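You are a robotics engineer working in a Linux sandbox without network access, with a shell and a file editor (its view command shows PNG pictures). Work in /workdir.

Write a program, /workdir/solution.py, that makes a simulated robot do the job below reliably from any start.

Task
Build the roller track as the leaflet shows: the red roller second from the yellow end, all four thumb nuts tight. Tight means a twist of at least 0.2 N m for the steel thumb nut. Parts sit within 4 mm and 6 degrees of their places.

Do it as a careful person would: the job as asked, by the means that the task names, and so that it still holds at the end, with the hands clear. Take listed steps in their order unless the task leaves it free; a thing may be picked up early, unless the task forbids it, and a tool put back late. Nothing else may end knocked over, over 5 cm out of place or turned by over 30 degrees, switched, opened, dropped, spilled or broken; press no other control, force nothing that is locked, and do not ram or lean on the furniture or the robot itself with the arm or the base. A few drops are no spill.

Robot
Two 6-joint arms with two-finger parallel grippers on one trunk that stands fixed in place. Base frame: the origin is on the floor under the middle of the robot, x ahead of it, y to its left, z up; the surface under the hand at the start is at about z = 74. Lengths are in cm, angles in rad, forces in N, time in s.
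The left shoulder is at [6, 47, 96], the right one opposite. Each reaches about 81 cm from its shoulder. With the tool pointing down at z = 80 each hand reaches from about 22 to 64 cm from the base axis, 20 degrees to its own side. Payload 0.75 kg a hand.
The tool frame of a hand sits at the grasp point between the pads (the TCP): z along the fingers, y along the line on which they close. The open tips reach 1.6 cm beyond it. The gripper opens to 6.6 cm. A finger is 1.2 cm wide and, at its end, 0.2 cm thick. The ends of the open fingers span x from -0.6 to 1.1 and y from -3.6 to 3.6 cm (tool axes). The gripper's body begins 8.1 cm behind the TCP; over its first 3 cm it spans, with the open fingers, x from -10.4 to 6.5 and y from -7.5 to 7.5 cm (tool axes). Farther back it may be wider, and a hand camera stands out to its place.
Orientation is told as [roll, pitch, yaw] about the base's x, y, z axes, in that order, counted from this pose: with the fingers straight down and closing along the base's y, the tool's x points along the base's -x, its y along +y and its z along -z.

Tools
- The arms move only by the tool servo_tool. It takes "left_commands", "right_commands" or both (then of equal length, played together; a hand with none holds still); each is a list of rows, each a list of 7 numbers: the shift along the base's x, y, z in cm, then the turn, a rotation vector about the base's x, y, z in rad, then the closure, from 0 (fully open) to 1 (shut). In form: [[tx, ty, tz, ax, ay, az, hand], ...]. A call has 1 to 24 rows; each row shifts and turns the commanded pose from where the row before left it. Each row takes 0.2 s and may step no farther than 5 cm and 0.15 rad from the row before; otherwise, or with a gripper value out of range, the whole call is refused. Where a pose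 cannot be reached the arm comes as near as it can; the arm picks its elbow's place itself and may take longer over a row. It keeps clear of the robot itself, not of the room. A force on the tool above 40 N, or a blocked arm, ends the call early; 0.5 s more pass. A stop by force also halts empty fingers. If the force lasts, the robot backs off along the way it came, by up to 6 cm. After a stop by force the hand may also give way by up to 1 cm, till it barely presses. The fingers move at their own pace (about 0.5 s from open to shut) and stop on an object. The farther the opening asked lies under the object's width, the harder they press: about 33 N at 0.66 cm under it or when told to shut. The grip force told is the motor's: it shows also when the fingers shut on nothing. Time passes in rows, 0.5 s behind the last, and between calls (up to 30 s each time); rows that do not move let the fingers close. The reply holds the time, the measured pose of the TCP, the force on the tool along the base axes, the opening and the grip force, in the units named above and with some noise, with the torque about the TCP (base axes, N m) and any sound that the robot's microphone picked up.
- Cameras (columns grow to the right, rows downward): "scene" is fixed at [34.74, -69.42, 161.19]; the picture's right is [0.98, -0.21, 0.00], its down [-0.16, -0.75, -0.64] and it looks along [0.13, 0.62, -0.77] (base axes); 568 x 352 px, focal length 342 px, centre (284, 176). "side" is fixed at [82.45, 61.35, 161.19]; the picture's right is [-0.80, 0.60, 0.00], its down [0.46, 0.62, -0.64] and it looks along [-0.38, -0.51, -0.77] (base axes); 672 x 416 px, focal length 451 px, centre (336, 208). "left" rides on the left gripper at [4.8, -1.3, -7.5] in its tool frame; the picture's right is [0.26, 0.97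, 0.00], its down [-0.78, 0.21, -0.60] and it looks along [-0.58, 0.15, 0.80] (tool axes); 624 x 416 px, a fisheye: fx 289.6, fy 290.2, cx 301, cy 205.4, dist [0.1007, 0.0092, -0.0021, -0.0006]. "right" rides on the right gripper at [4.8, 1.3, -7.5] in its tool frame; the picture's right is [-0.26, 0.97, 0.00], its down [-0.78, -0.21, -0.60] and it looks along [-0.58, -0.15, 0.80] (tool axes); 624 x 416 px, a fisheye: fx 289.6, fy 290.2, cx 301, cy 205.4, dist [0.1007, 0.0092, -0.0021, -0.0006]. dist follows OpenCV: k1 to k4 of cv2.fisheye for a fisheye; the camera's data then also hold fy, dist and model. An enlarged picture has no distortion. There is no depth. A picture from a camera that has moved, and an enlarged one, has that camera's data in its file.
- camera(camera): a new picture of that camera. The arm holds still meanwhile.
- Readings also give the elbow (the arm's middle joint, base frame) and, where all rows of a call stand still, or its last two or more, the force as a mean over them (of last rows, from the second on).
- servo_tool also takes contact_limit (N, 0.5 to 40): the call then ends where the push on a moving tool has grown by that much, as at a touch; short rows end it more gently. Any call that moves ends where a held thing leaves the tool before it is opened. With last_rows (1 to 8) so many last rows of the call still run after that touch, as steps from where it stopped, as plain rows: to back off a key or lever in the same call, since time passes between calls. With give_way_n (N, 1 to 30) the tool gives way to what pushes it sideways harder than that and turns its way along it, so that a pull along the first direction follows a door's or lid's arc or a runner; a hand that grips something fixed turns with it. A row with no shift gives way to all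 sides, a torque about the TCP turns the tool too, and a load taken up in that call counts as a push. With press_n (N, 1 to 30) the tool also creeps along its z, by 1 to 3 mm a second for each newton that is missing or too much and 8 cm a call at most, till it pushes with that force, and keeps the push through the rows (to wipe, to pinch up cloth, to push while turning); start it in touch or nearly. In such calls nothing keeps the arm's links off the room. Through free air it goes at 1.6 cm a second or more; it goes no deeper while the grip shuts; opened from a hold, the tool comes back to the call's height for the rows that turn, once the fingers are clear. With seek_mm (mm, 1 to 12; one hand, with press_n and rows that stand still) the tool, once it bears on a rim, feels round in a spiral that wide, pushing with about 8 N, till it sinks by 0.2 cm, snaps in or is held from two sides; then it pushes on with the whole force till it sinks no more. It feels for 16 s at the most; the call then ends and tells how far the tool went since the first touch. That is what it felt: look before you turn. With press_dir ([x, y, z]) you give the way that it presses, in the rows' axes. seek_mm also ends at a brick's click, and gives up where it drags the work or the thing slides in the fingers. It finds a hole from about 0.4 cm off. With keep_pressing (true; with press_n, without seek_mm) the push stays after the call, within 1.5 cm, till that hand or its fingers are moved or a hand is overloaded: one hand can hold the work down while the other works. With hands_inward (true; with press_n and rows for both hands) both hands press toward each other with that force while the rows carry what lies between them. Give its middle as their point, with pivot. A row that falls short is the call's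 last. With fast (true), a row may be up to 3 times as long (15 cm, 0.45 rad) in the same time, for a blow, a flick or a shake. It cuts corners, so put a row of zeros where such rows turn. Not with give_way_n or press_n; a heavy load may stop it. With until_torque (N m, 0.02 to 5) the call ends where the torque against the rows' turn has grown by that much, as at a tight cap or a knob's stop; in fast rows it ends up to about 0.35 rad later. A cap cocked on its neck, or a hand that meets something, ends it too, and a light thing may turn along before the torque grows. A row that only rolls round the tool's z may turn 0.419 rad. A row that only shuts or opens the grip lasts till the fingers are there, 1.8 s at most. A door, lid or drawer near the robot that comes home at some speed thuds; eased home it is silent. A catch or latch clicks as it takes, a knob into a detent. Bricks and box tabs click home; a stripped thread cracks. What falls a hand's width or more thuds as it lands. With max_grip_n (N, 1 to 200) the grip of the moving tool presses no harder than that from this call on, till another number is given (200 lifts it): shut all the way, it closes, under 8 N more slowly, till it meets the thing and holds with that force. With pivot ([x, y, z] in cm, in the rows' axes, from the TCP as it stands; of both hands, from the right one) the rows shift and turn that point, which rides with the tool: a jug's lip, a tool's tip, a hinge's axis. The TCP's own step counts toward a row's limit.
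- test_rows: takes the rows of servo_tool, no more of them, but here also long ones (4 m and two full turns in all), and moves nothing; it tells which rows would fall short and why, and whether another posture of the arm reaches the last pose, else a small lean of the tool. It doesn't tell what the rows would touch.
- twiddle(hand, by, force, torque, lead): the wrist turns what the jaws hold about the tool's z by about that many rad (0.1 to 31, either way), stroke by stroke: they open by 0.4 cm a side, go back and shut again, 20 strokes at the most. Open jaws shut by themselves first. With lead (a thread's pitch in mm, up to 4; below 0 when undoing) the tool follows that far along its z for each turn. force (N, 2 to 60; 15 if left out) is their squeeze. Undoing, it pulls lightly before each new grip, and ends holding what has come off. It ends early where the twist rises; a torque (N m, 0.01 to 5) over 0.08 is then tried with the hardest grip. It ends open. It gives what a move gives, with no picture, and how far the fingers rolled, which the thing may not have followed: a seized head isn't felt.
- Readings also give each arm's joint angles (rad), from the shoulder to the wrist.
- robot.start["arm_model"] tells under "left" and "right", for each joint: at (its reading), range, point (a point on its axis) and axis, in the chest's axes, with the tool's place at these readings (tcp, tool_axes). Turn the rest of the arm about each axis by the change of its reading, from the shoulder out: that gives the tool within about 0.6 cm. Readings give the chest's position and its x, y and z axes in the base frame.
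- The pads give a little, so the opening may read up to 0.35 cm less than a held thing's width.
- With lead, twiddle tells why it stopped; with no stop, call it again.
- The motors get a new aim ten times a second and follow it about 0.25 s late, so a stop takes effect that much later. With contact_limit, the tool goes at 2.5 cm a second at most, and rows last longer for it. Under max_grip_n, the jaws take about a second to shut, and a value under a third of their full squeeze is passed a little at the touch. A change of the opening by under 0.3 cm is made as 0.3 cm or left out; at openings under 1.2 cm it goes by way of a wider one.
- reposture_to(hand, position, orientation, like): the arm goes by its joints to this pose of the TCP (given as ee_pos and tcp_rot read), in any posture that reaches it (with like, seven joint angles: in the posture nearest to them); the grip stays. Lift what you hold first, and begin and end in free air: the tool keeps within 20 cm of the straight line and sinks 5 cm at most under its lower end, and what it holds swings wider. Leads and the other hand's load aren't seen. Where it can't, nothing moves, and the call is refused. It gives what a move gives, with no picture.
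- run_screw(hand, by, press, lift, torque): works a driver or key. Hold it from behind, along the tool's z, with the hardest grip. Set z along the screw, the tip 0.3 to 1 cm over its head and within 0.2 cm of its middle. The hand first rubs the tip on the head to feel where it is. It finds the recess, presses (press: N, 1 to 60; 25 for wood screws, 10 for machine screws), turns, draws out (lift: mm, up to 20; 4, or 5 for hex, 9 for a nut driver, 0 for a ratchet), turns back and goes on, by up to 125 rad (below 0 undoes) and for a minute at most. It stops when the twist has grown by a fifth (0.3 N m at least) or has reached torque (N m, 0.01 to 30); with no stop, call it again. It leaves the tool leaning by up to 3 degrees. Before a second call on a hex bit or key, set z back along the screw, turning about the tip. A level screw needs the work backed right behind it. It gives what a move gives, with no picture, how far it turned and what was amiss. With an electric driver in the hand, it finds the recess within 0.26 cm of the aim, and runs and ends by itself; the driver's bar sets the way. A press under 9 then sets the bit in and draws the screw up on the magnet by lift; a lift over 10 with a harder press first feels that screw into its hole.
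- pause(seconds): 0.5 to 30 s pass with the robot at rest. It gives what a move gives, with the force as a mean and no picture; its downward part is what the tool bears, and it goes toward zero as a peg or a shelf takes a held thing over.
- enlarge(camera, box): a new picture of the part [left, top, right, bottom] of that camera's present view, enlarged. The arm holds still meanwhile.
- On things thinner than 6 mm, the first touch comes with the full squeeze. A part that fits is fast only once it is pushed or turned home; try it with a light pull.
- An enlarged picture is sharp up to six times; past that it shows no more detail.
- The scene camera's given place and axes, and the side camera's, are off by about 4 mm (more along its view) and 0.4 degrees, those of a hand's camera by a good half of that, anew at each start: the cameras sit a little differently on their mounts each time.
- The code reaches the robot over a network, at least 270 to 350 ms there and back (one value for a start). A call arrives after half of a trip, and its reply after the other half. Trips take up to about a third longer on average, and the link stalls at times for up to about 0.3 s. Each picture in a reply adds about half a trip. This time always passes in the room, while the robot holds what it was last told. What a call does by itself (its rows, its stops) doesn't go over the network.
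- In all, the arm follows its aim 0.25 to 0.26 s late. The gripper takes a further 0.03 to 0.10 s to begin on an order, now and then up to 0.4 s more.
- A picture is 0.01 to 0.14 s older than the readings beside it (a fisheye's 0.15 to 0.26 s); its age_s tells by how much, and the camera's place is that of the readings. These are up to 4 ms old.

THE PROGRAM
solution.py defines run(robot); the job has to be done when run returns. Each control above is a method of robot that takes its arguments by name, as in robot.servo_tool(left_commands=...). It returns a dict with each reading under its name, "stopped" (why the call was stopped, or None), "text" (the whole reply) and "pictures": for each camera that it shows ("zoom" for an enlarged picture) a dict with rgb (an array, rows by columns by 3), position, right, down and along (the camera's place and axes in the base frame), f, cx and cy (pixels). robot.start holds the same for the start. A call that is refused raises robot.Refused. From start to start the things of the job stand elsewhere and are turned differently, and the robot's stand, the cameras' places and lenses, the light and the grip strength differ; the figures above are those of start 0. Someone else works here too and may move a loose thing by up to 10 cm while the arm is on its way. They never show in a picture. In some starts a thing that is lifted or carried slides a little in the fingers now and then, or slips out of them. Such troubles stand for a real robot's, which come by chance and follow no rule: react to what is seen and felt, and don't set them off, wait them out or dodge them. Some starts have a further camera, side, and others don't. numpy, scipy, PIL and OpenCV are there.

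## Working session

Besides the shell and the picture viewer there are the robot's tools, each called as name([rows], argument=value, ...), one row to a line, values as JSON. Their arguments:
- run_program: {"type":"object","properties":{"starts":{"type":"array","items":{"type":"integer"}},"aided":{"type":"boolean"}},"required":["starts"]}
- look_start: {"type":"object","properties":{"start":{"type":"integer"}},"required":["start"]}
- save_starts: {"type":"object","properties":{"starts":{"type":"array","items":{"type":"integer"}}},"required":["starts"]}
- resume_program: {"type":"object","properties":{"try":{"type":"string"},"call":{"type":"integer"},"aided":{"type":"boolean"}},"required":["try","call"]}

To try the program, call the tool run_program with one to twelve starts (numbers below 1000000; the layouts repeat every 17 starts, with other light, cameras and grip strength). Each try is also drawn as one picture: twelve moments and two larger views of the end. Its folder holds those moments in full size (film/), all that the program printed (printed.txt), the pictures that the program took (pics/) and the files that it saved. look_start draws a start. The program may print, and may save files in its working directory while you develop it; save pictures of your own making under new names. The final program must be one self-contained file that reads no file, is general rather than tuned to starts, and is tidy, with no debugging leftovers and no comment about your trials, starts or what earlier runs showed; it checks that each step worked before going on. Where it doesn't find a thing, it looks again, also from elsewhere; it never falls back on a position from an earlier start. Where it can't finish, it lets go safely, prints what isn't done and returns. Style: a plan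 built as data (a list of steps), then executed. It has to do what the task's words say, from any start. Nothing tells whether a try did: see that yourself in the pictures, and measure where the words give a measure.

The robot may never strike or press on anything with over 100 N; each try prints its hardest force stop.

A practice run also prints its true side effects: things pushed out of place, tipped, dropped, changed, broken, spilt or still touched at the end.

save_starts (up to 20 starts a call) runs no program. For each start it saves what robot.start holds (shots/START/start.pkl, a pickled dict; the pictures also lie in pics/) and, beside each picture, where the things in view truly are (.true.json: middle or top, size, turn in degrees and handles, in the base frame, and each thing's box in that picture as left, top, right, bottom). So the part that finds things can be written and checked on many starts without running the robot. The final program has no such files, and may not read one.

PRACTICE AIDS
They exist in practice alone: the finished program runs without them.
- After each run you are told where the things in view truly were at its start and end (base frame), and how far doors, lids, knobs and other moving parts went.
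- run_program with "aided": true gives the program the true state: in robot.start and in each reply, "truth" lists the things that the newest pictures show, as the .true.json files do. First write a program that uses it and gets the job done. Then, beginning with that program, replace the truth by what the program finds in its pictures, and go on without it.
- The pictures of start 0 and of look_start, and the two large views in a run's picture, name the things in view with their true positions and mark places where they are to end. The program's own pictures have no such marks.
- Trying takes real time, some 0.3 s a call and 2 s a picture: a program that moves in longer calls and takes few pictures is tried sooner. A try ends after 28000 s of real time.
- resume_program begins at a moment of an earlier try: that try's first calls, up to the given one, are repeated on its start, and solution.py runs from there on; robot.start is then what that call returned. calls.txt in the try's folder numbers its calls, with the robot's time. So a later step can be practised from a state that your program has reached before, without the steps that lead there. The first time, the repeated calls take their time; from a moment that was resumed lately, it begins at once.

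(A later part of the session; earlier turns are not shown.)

```bash
cd /workdir/dev; cat src/a_head* src/b_shapes* src/c_vision*
```

```text
"""Builds the roller track of the leaflet with two soft arms.

Every part is found, gripped and set in by fitting its known shape to the pictures of the hand cameras.
The far side of the frame lies beyond the reach of an upright hand, so the rails are first laid aside,
parts are passed to the hand that needs them, and the frame is drawn to the front of the table.
Lengths are in cm, angles in rad, and a pose is a 4 x 4 matrix.
"""
import itertools
from collections import Counter
from dataclasses import dataclass
from functools import partial
from typing import Callable

import cv2
import numpy as np
from scipy.spatial.transform import Rotation

cv2.setNumThreads(1)

TABLE = 74.0
HANDS = ("left", "right")
SIDE = {"left": 1.0, "right": -1.0}
OTHER = {"left": "right", "right": "left"}
FULL_OPENING = 6.6
FINGERTIP = 1.75
FINGERTIP_CORNERS = np.array([(0.9, 0, 1.75), (-0.35, 0, 1.85)])
X, Y, Z = np.eye(3)


# ---------------------------------------------------------------- poses

def rotation(vector):
    return cv2.Rodrigues(np.asarray(vector, float))[0]


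def rotation_vector(matrix):
    return Rotation.from_matrix(matrix).as_rotvec()


def pose(position=(0, 0, 0), axes=None):
    result = np.eye(4)
    result[:3, 3] = position
    if axes is not None:
        result[:3, :3] = axes
    return result


def flat(x, y, yaw, z=TABLE):
    return pose((x, y, z), rotation(yaw * Z))


def heading(placed):
    return np.arctan2(placed[1, 0], placed[0, 0])


def inverse(placed):
    return pose(-placed[:3, :3].T @ placed[:3, 3], placed[:3, :3].T)


def carry(placed, points):
    return points @ placed[:3, :3].T + placed[:3, 3]


def shifted(placed, shift):
    return pose(shift) @ placed


def from_twist(twist):
    return pose(twist[:3], rotation(twist[3:]))


def to_twist(placed):
    return np.r_[placed[:3, 3], rotation_vector(placed[:3, :3])]


def wrapped(angle):
    return (angle + np.pi) % (2 * np.pi) - np.pi


def between(start, end, share):
    return start @ from_twist(share * to_twist(inverse(start) @ end))


def adjoint(placed):
    axes, result = placed[:3, :3], np.zeros((6, 6))
    result[:3, :3] = result[3:, 3:] = axes
    result[:3, 3:] = np.cross(placed[:3, 3], axes.T).T
    return result


def spread(shifts, turns, pivot=np.eye(4)):
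    """The covariance of a body's pose, in its own axes, that may shift along and turn about the pivot's axes."""
    root = adjoint(pivot) * np.r_[np.broadcast_to(shifts, 3), np.broadcast_to(turns, 3)]
    return root @ root.T


def unit(vector):
    return vector / np.maximum(np.linalg.norm(vector, axis=-1, keepdims=True), 1e-9)


def dot(first, second):
    return np.sum(first * second, axis=-1)


# ---------------------------------------------------------------- shapes

# A cue weighs the relative change of red, green and blue that tells a face from what lies beside it.
ANY = (0, 0, 0)
LIGHT = (0.33, 0.34, 0.33)
METAL = (-0.5, 0, 1.5)
NEUTRAL = (-2, 0, 2)
YELLOW = (0.5, 0.5, -1)
BLUE = (-1, 0, 1)
RED = (1, -1, 0)
DARK = (-1, 0, 0)


class Shape:
    """Points on the edges of a body, its round rods, and boxes that hide what lies behind it."""

    def __init__(self):
        self.edges = np.zeros((0, 6, 3))
        self.holes = []
        self.rods = []
        self.boxes = []

    def add(self, points, along, face, side, cue, inner_cue):
        """Edge points between two faces: `cue` holds where they lie on the outline, `inner_cue` elsewhere."""
        fields = [np.broadcast_to(field, points.shape) for field in (points, along, face, side, cue, inner_cue)]
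        self.edges = np.concatenate([self.edges, np.stack(fields, axis=1)])

    def line(self, start, end, face, side, cue, inner_cue=None, gap=0.35):
        start, end = np.array(start, float), np.array(end, float)
        count = max(1, round(np.linalg.norm(end - start) / gap) - 1)
        points = np.linspace(start, end, count + 2)[1:-1]
        self.add(points, unit(end - start), face, side, cue, cue if inner_cue is None else inner_cue)

    def ring(self, centre, axis, radius, kind, cue, inner_cue=None, count=16):
        """A circle: the "rim" of an end face, a "hole" or a "spot" in a face, or a "band" round a rod."""
        angles = np.arange(count)[:, None] * 2 * np.pi / count
        first = np.cross(axis, X if abs(axis[0]) < 0.9 else Y)
        out = np.cos(angles) * first + np.sin(angles) * np.cross(axis, first)
        face, side = {"rim": (axis, out), "hole": (axis, axis - 0.01 * out), "spot": (axis, axis + 0.01 * out),
                      "band": (out, out + 0.01 * axis)}[kind]
        if kind == "hole":
            self.holes += range(len(self.edges), len(self.edges) + count)
        self.add(centre + radius * out, np.cross(axis, out), face, unit(side), cue,
                 cue if inner_cue is None else inner_cue)

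    def rod(self, start, end, radius, cue=ANY, gap=0.3):
        start, end = np.array(start, float), np.array(end, float)
        count = max(3, round(np.linalg.norm(end - start) / gap))
        self.rods.append((np.linspace(start, end, count), unit(end - start), radius, np.array(cue, float)))

    def top(self, low, high, cue, inner_cue=None, ends=True):
        (x0, y0), (x1, y1, z) = low[:2], high
        for y, side in ((y0, -Y), (y1, Y)):
            self.line((x0, y, z), (x1, y, z), Z, side, cue, inner_cue)
        for x, side in ((x0, -X), (x1, X)) if ends else ():
            self.line((x, y0, z), (x, y1, z), Z, side, cue, inner_cue, gap=0.25)

    def include(self, other, placed, edges=True):
        """Adds another shape that stands square to this one."""
        turn = placed[:3, :3].T
        self.boxes += [np.sort(carry(placed, np.array(box, float)), axis=0) for box in other.boxes]
        if edges:
            moved = other.edges.copy()
            moved[:, 0] = carry(placed, moved[:, 0])
            moved[:, 1:4] = moved[:, 1:4] @ turn
            self.edges = np.concatenate([self.edges, moved])
            self.rods += [(carry(placed, points), axis @ turn, radius, cue) for points, axis, radius, cue in other.rods]
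        return self

    def hides(self, points, eye):
        hidden = np.zeros(len(points), bool)
        rays = eye - points
        rays = np.where(np.abs(rays) < 1e-9, 1e-9, rays)
        for low, high in self.boxes:
            first, second = (np.add(low, 0.03) - points) / rays, (np.subtract(high, 0.03) - points) / rays
            enters, leaves = np.minimum(first, second).max(axis=1), np.maximum(first, second).min(axis=1)
            hidden |= (leaves > np.maximum(enters, 0)) & (enters < 1)
        return hidden

    def seen_from(self, eye):
        """The edge points in view, with their directions, the way off their face, and their cues."""
        points, along, face, side, cue, inner_cue = self.edges.transpose(1, 0, 2)
        sight = unit(eye - points)
        face_seen, side_seen = dot(sight, face) > 0.02, dot(sight, side) > 0.02
        blend = dot(face, side)[:, None]
        off = unit(np.where(face_seen[:, None], side - blend * face, face - blend * side))
        cue = np.where((face_seen & side_seen)[:, None], inner_cue, cue)
        found = [np.stack([points, along, off, cue], axis=1)[face_seen | side_seen]]
        found[0] = found[0][~self.hides(found[0][:, 0], eye)]
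        for middle, axis, radius, cue in self.rods:
            toward = eye - middle[0] - axis * dot(eye - middle[0], axis)
            lean = min(radius / np.linalg.norm(toward), 0.99)
            for sign in (-1, 1):
                off = lean * unit(toward) + sign * np.sqrt(1 - lean ** 2) * np.cross(axis, unit(toward))
                rows = np.stack(np.broadcast_arrays(middle + radius * off, axis, off, cue), axis=1)
                found.append(rows if radius > 1 and len(self.boxes) < 3 else rows[~self.hides(rows[:, 0], eye)])
        return np.concatenate(found).transpose(1, 0, 2)


# The frame's x runs toward its yellow end, and its z up from the table.
FRAME_LENGTH, FRAME_OUTER, FRAME_INNER, WALL_TOP = 17.0, 9.8, 7.5, 4.8
SLOTS = (12.5, 7.5, 2.5, -2.5, -7.5, -12.5)
SLOT_FLOOR, AXLE_RADIUS = 3.8, 0.35
STUD_X, STUD_Y, STUD_TOP = 10.0, 8.7, 8.1
BAR_X, BAR_TOP, PIN_Y, PIN_TOP = 15.8, 3.0, 4.0, 5.2


def stud_shape(foot):
    shape = Shape()
    shape.rod((0, 0, foot + 0.25), (0, 0, STUD_TOP - 0.15), 0.3, gap=0.15 if foot > WALL_TOP else 0.3)
    shape.ring(STUD_TOP * Z, Z, 0.228, "spot", ANY, count=10)
    return shape


def frame_shape():
    shape = Shape()
    bounds = np.r_[-FRAME_LENGTH - 0.635, sorted(SLOTS), FRAME_LENGTH + 0.635]
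    for y0, y1 in ((-FRAME_OUTER, -FRAME_INNER), (FRAME_INNER, FRAME_OUTER)):
        shape.boxes.append(((-FRAME_LENGTH, y0, 0), (FRAME_LENGTH, y1, SLOT_FLOOR)))
        for start, end in zip(bounds[:-1] + 0.635, bounds[1:] - 0.635):
            shape.top((start, y0), (end, y1, WALL_TOP), METAL)
            shape.boxes.append(((start, y0, 0), (end, y1, WALL_TOP)))
        for x in SLOTS:
            for y, side in ((y0, -Y), (y1, Y)):
                shape.line((x - 0.435, y, SLOT_FLOOR), (x + 0.435, y, SLOT_FLOOR), Z, side, METAL, gap=0.25)
        for x in (-STUD_X, STUD_X):
            shape.include(stud_shape(WALL_TOP), pose((x, np.sign(y0) * STUD_Y, 0)))
    for x, cue, inner_cue in ((BAR_X, YELLOW, LIGHT), (-BAR_X, DARK, ANY)):
        shape.boxes.append(((x - 1.2, -FRAME_INNER, 0), (x + 1.2, FRAME_INNER, BAR_TOP)))
        for side in (-X, X):
            middle = np.array([x, 0, BAR_TOP]) + 1.19 * side
            shape.line(middle - FRAME_INNER * Y, middle + FRAME_INNER * Y, Z, side, cue, inner_cue)
        for y in (-PIN_Y, PIN_Y):
            shape.rod((x, y, BAR_TOP + 0.5), (x, y, PIN_TOP - 0.2), 0.4, METAL)
            shape.ring(np.array([x, y, PIN_TOP]), Z, 0.25, "spot", LIGHT, count=10)
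    return shape


def bar_shape(size, hole_x, hole_radius, cue):
    """A bar along x with two upright holes."""
    shape = Shape()
    x, y, z = np.divide(size, 2)
    shape.boxes.append(((-x, -y, -z), (x, y, z)))
    shape.top((-x, -y), (x, y, z), cue, ANY if cue == DARK else LIGHT)
    for sign in (-1, 1):
        shape.ring(np.array([sign * hole_x, 0, z]), Z, hole_radius, "hole", LIGHT)
        shape.line((-x, sign * y, -z), (x, sign * y, -z), sign * Y, -Z, cue, gap=0.9)
        shape.line((sign * x, -y, -z), (sign * x, y, -z), sign * X, -Z, cue, gap=0.6)
        for other in (-1, 1):
            shape.line((sign * x, other * y, -z), (sign * x, other * y, z), sign * X, other * Y, cue, ANY, gap=0.5)
    return shape


def roller_shape(cue):
    """A roller along x."""
    shape = Shape()
    shape.rod(-6.4 * X, 6.4 * X, 1.5, cue)
    shape.boxes += [((-7.1, -1.37, -0.6), (7.1, 1.37, 0.6)), ((-7.1, -1.05, -1.05), (7.1, 1.05, 1.05))]
    for side in (-X, X):
        shape.ring(6.6 * side, side, 1.5, "band", LIGHT if cue == ANY else RED, count=40)
        shape.rod(7.4 * side, 8.25 * side, AXLE_RADIUS, gap=0.2)
    return shape


def nut_shape():
    """A knurled disc on a collar."""
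    shape = Shape()
    shape.ring(0.71 * Z, Z, 1.17, "rim", ANY, count=48)
    shape.ring(0.71 * Z, Z, 0.3, "hole", LIGHT, count=24)
    shape.rod(-0.1 * Z, 0.55 * Z, 1.19)
    shape.ring(-0.21 * Z, -Z, 1.17, "rim", ANY, count=24)
    shape.ring(-0.71 * Z, -Z, 0.78, "rim", ANY, count=32)
    shape.ring(-0.71 * Z, -Z, 0.3, "hole", LIGHT, count=24)
    for angle in np.radians((22, 45, 68)):
        x, y = np.cos(angle), np.sin(angle)
        shape.boxes += [((-radius * x, -radius * y, low), (radius * x, radius * y, high))
                        for radius, low, high in ((1.17, -0.21, 0.71), (0.78, -0.71, 0))]
    return shape


@dataclass(eq=False)
class Kind:
    """A sort of part. Its origin is in its middle, and the fingers close along its y."""
    name: str
    size: tuple
    shape: Shape
    colour: str
    offset: float       # how far off its middle it is gripped, so that the camera sees an end or a hole
    tips: float         # how high above its middle the fingertips end
    gripped: float      # what the opening reads while it is held
    entry: float        # how far it sinks after it first meets the frame
    round_about: int = None
    tip_axis: tuple = (1, 0, 0)
    tip_angles: tuple = (0, np.pi / 2)     # the ways it can lie on the table, turned about the tip axis

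    def hull(self):
        """Points on the part's surface that are the first to touch something."""
        if self.round_about == 2:
            return np.array([(radius * np.cos(angle), radius * np.sin(angle), z) for angle in np.arange(8) * np.pi / 4
                             for radius, z in ((1.22, 0.71), (1.22, -0.21), (0.8, -0.71))])
        corners = itertools.product(np.linspace(-0.5, 0.5, int(self.size[0])), (-0.5, 0.5), (-0.5, 0.5))
        return np.array(list(corners)) * self.size

    def tipped(self, x, y, yaw, angle):
        """The part's pose when it touches the table, turned about its tip axis."""
        axes = rotation(yaw * Z) @ rotation(np.multiply(angle, self.tip_axis))
        return pose((x, y, TABLE - np.min(self.hull() @ axes[2])), axes)

    def grip(self, tilt):
        """The tool's pose in the part's axes. The pads meet the part half a centimetre above their lowest corner."""
        tool = pose(axes=rotation(tilt * Y) @ np.diag([1.0, -1.0, -1.0]))
        lowest = carry(tool, FINGERTIP_CORNERS)[:, 2].min()
        pad = carry(tool, np.array([0.2, 0, FINGERTIP - 0.5]))
        return shifted(tool, (self.offset - pad[0], 0, self.tips - lowest))

    def spins(self):
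        """The turns that leave the part as it is, each with the lean that it gives the hand."""
        if self.round_about == 2:
            return [(pose(axes=rotation(yaw * Z)), 0.0) for yaw in np.arange(12) * np.pi / 6]
        rolls = np.linspace(-0.36, 0.36, 9) if self.round_about == 0 else [0.0]
        return [(pose(axes=rotation(yaw * Z) @ rotation(roll * X)), abs(roll)) for yaw in (0, np.pi) for roll in rolls]

    def upright(self, placed):
        """The same place, told with the part's z as near to up as its roundness allows."""
        if self.round_about != 0:
            return placed
        across = unit(np.cross(Z, placed[:3, 0]))
        return pose(placed[:3, 3], np.stack([placed[:3, 0], across, np.cross(placed[:3, 0], across)], axis=1))


def bar_kind(name, size, hole_x, hole_radius, cue, colour, offset, bite, entry):
    shape = bar_shape(size, hole_x, hole_radius, cue)
    return Kind(name, size, shape, colour, offset, size[2] / 2 - bite, 2.13, entry)


RAIL = bar_kind("rail", (34, 2.2, 2.2), STUD_X, 0.36, BLUE, "blue", 6.2, 1.5, STUD_TOP - WALL_TOP)
END_STOP = bar_kind("end stop", (12, 2.2, 4.6), PIN_Y, 0.45, YELLOW, "yellow", 0.4, 2.1, PIN_TOP - BAR_TOP)
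ENTRY_BLOCK = bar_kind("entry block", (12, 2.2, 2.6), PIN_Y, 0.46, DARK, "dark", 0.4, 1.3, PIN_TOP - BAR_TOP)
RED_ROLLER = Kind("red roller", (16.8, 3, 3), roller_shape(RED), "red", 3.0, -0.6, 2.87, 1.0, 0, tip_angles=(0,))
PLAIN_ROLLER = Kind("plain roller", (16.8, 3, 3), roller_shape(ANY), "light", 3.0, -0.6, 2.87, 1.0, 0, tip_angles=(0,))
NUT = Kind("thumb nut", (2.4, 2.4, 1.42), nut_shape(), "grey", 0.0, -0.5, 2.36, 0.5, 2,
           (0, 1, 0), (0, 0.87, np.pi / 2, np.pi))

# The leaflet: each sort of part with its seats in the frame's axes, in the order of the steps.
AXLE_HEIGHT, RAIL_TOP, THREAD = SLOT_FLOOR + AXLE_RADIUS, WALL_TOP + 2.2, 0.6
LEAFLET = {
    RED_ROLLER: [flat(SLOTS[1], 0, np.pi / 2, AXLE_HEIGHT)],
    PLAIN_ROLLER: [flat(x, 0, np.pi / 2, AXLE_HEIGHT) for x in SLOTS if x != SLOTS[1]],
    END_STOP: [flat(BAR_X, 0, np.pi / 2, BAR_TOP + 2.3)],
    ENTRY_BLOCK: [flat(-BAR_X, 0, np.pi / 2, BAR_TOP + 1.3)],
    RAIL: [flat(0, y, 0, WALL_TOP + 1.1) for y in (-STUD_Y, STUD_Y)],
    NUT: [flat(x, y, 0, RAIL_TOP + 0.71) for x in (-STUD_X, STUD_X) for y in (-STUD_Y, STUD_Y)],
}


# ---------------------------------------------------------------- pictures

# Two convex pieces round one finger, in the tool's axes, with y counted from its pad.
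FINGER = (np.array([(0.9, 0, 1.75), (-0.35, 0, 1.85), (0.9, 0.2, 1.75), (-0.35, 0.2, 1.85), (2.1, 0, -3.8),
                    (2.1, 2.3, -3.8), (-2.0, 0, -4.6), (-2.0, 2.3, -4.6)]),
          np.array([(2.1, 0, -3.8), (2.1, 2.4, -3.8), (2.9, 0, -4.7), (2.9, 2.5, -4.7), (2.8, 0, -5.8), (2.8, 2.7, -5.8),
                    (2.1, 0, -7.3), (2.1, 2.7, -7.3), (-2.0, 0, -4.6), (-2.0, 2.7, -4.6), (-2.0, 0.6, -7.5),
                    (-2.0, 2.7, -7.5)]))


class Picture:
    """A picture with its lens. `camera` is where it was taken from, as far as that is known."""

    def __init__(self, shot):
        self.lens = {key: value for key, value in shot.items() if key != "rgb"}
        self.fisheye = shot.get("model") == "fisheye"
        self.rgb = cv2.GaussianBlur(shot["rgb"].astype(np.float32), (0, 0), 0.6)
        self.size = np.array(self.rgb.shape[1::-1])
        self.focal = np.array([shot["f"], shot.get("fy", shot["f"])])
        self.centre = np.array([shot["cx"], shot["cy"]])
        axes = Rotation.from_matrix(np.array([shot["right"], shot["down"], shot["along"]]).T).as_matrix()
        self.camera = pose(shot["position"], axes)
        self.blind = np.zeros(self.rgb.shape[:2], np.uint8)

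    def project(self, points):
        """The pixels of points that are given in the camera's axes."""
        if not self.fisheye:
            return points[..., :2] / np.maximum(points[..., 2:], 0.05) * self.focal + self.centre
        radius = np.maximum(np.hypot(points[..., 0], points[..., 1]), 1e-9)
        angle = np.minimum(np.arctan2(radius, points[..., 2]), 1.5)
        bent = angle * np.polyval([*self.lens["dist"][::-1], 1], angle ** 2)
        return points[..., :2] * (bent / radius)[..., None] * self.focal + self.centre

    def shows(self, pixels, margin=3):
        inside = np.all((pixels >= margin) & (pixels < self.size - margin - 1), axis=-1)
        cells = np.clip(pixels, 0, self.size - 1).astype(int)
        return inside & (self.blind[cells[..., 1], cells[..., 0]] == 0)

    def sample(self, pixels, method=cv2.INTER_LINEAR):
        return cv2.remap(self.rgb, pixels.astype(np.float32), None, method, borderMode=cv2.BORDER_REPLICATE)

    def edge_score(self, pixels, across, cue, blur):
        """For each row of pixels, how well the picture's slopes there suit edges of these directions and cues."""
        smooth = cv2.GaussianBlur(np.log(self.rgb + 12), (0, 0), blur) * np.float32(blur)
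        pixels = pixels.astype(np.float32)
        fall = 0
        for axis in (0, 1):
            slope = cv2.Sobel(smooth, -1, 1 - axis, axis, scale=-0.3) * (self.blind == 0)[..., None]
            fall = fall + cv2.remap(slope, pixels, None, cv2.INTER_LINEAR) * across[:, axis, None].astype(np.float32)
        suits = np.where(cue.any(axis=1), np.einsum("dpc,pc->dp", fall, cue.astype(np.float32)),
                         np.linalg.norm(fall, axis=2) / 3.5)
        return np.clip(suits, -0.1, 0.25).mean(axis=1)

    def mask_fingers(self, mount, opening, margin):
        self.blind[:] = 0
        for piece, side in itertools.product(FINGER, (-1, 1)):
            corners = (piece + opening / 2 * Y) * (1, side, 1)
            chords = np.linspace(corners[:, None], corners[None], 5).reshape(-1, 3)
            pixels = self.project(carry(inverse(mount), chords))
            cv2.fillConvexPoly(self.blind, cv2.convexHull(np.clip(pixels, -5000, 5000).round().astype(np.int32)), 1)
        width = 2 * round(margin * self.focal[0]) + 1
        self.blind = cv2.dilate(self.blind, cv2.getStructuringElement(cv2.MORPH_ELLIPSE, (width, width)))
        if self.fisheye:
            columns, rows = np.meshgrid(*map(np.arange, self.size))
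            self.blind[np.hypot(columns - self.centre[0], rows - self.centre[1]) > 355] = 1


@dataclass
class Fit:
    """A body's pose in the camera's axes, what the picture tells of it, and the share of its edges that showed."""
    placed: np.ndarray
    information: np.ndarray
    quality: float
    count: int


class Outline:
    """The edges of a shape as they should appear in a picture."""

    def __init__(self, picture, shape, placed, obstacles):
        self.picture = picture
        points, along, off, cue = shape.seen_from(inverse(placed)[:3, 3])
        in_camera = carry(placed, points)
        pixels = picture.project(in_camera)
        keep = picture.shows(pixels) & (in_camera[:, 2] > 0.5)
        for obstacle, where in obstacles:
            keep &= ~obstacle.hides(carry(inverse(where), in_camera), inverse(where)[:3, 3])
        self.points, self.cue, self.pixels = points[keep], cue[keep], pixels[keep]
        self.along = unit(picture.project(carry(placed, self.points + 0.01 * along[keep])) - self.pixels)
        across = self.along[:, ::-1] * (-1, 1)
        outward = picture.project(carry(placed, self.points + 0.01 * off[keep])) - self.pixels
        self.across = across * np.where(dot(across, outward) < 0, -1, 1)[:, None]

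    def profiles(self, reach):
        """Across each edge: the offsets, how well the change there suits the cue, and how strong it is."""
        offsets = np.arange(-reach - 2, reach + 2.01, 0.5)
        line = self.pixels[:, None] + offsets[:, None] * self.across[:, None]
        colours = sum(self.picture.sample(line + step * self.along[:, None]) for step in (-1.3, 0, 1.3)) / 3
        fall = colours[:, :-4] - colours[:, 4:]
        relative = fall / (colours[:, :-4] + colours[:, 4:] + 24) * 2
        suits = np.where(self.cue.any(axis=1)[:, None], dot(relative, self.cue[:, None]),
                         np.linalg.norm(relative, axis=2) / 2)
        return offsets[2:-2], suits, np.linalg.norm(fall, axis=2)

    def match(self, reach):
        """For each edge point, how far off the most likely edge in the picture lies, and whether there is one."""
        offsets, suits, strength = self.profiles(reach)
        signal = strength if reach <= 2 else suits
        peak = (signal[:, 1:-1] >= signal[:, :-2]) & (signal[:, 1:-1] > signal[:, 2:]) & (suits[:, 1:-1] > 0.04)
        score = peak * np.sqrt(np.clip(suits[:, 1:-1], 0, 0.5)) * np.exp(-(offsets[1:-1] / reach) ** 2)
        best, rows = score.argmax(axis=1), np.arange(len(score))
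        before, at, after = (signal[rows, best + step] for step in range(3))
        found = score[rows, best] > 0
        return offsets[best + 1] + found * 0.25 * (before - after) / np.minimum(before - 2 * at + after, -1e-6), found


def pixel_slopes(picture, placed, points):
    """How the pixels of a body's points move with a twist of that body."""
    here = picture.project(carry(placed, points))
    nudged = [picture.project(carry(placed @ from_twist(step), points)) for step in np.eye(6) * 1e-4]
    return np.stack([there - here for there in nudged], axis=-1) / 1e-4


def fit_shape(picture, shape, guess, looseness, reaches=(6, 4, 2.5, 1.5, 1.5), obstacles=(), start=None):
    """Moves a shape from its guessed pose, as far as the covariance allows, until it lies on the picture's edges."""
    prior = np.linalg.inv(looseness)
    placed = guess if start is None else start
    for reach in reaches:
        outline = Outline(picture, shape, placed, obstacles)
        if len(outline.points) < 12:
            return Fit(guess, np.zeros((6, 6)), 0.0, 0)
        offsets, found = outline.match(reach)
        points, across = outline.points[found], outline.across[found]
        slopes = np.einsum("pij,pi->pj", pixel_slopes(picture, placed, points), across)
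        miss, scale = -offsets[found], max(0.5, 0.35 * reach)
        strayed, step = to_twist(inverse(guess) @ placed), np.zeros(6)
        for _ in range(5):
            weights = 1 / (1 + ((miss + slopes @ step) / scale) ** 2) ** 2 / (2 * scale) ** 2
            information = (slopes.T * weights) @ slopes
            step = -np.linalg.solve(information + prior, (slopes.T * weights) @ miss + prior @ strayed)
        placed = placed @ from_twist(step)
    hits = np.sum(np.abs(miss + slopes @ step) < 1.0)
    return Fit(placed, information, hits / len(found), len(found))


def search_shape(picture, shape, guess, looseness, obstacles=(), draws=2500, tries=4, enough=0.75):
    """Like fit_shape, for a guess that may be far off: draws poses by the covariance and fits the likeliest."""
    outline = Outline(picture, shape, guess, obstacles)
    if len(outline.points) < 12:
        return Fit(guess, np.zeros((6, 6)), 0.0, 0)
    few = np.linspace(0, len(outline.points) - 1, min(len(outline.points), 220)).astype(int)
    slopes = pixel_slopes(picture, guess, outline.points[few]) @ np.linalg.cholesky(looseness)
    width = np.sqrt(np.mean(np.sum(slopes ** 2, axis=(1, 2))))
    if width < 2.5:
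        return fit_shape(picture, shape, guess, looseness, obstacles=obstacles)
    random = np.random.default_rng(0)
    steps = 1.3 * random.normal(size=(draws, 6))
    for blur, keep in ((max(1.5, width / 7), 40), (max(1.2, width / 14), 12), (1.0, 12)):
        pixels = outline.pixels[few] + np.einsum("pij,dj->dpi", slopes, steps)
        score = picture.edge_score(pixels, outline.across[few], outline.cue[few], blur) - 0.001 * dot(steps, steps)
        likeliest = np.argsort(-score)[:keep]
        found, places = steps[likeliest], pixels[likeliest]
        steps = np.r_[found, np.repeat(found, 400 // keep + 20, axis=0)]
        steps[keep:] += random.normal(size=steps[keep:].shape) * 0.9 * blur / width
    best, tried = None, []
    for step, place in zip(found, places):
        if len(tried) < tries and all(np.abs(place - other).mean() > 2 for other in tried):
            tried.append(place)
            start = guess @ from_twist(np.linalg.cholesky(looseness) @ step)
            fit = fit_shape(picture, shape, guess, looseness, (7, 5, 3.5, 2.5, 1.5, 1.5), obstacles, start)
            best = fit if best is None or fit.quality > best.quality else best
            if best.quality > enough:
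                break
    return best
```

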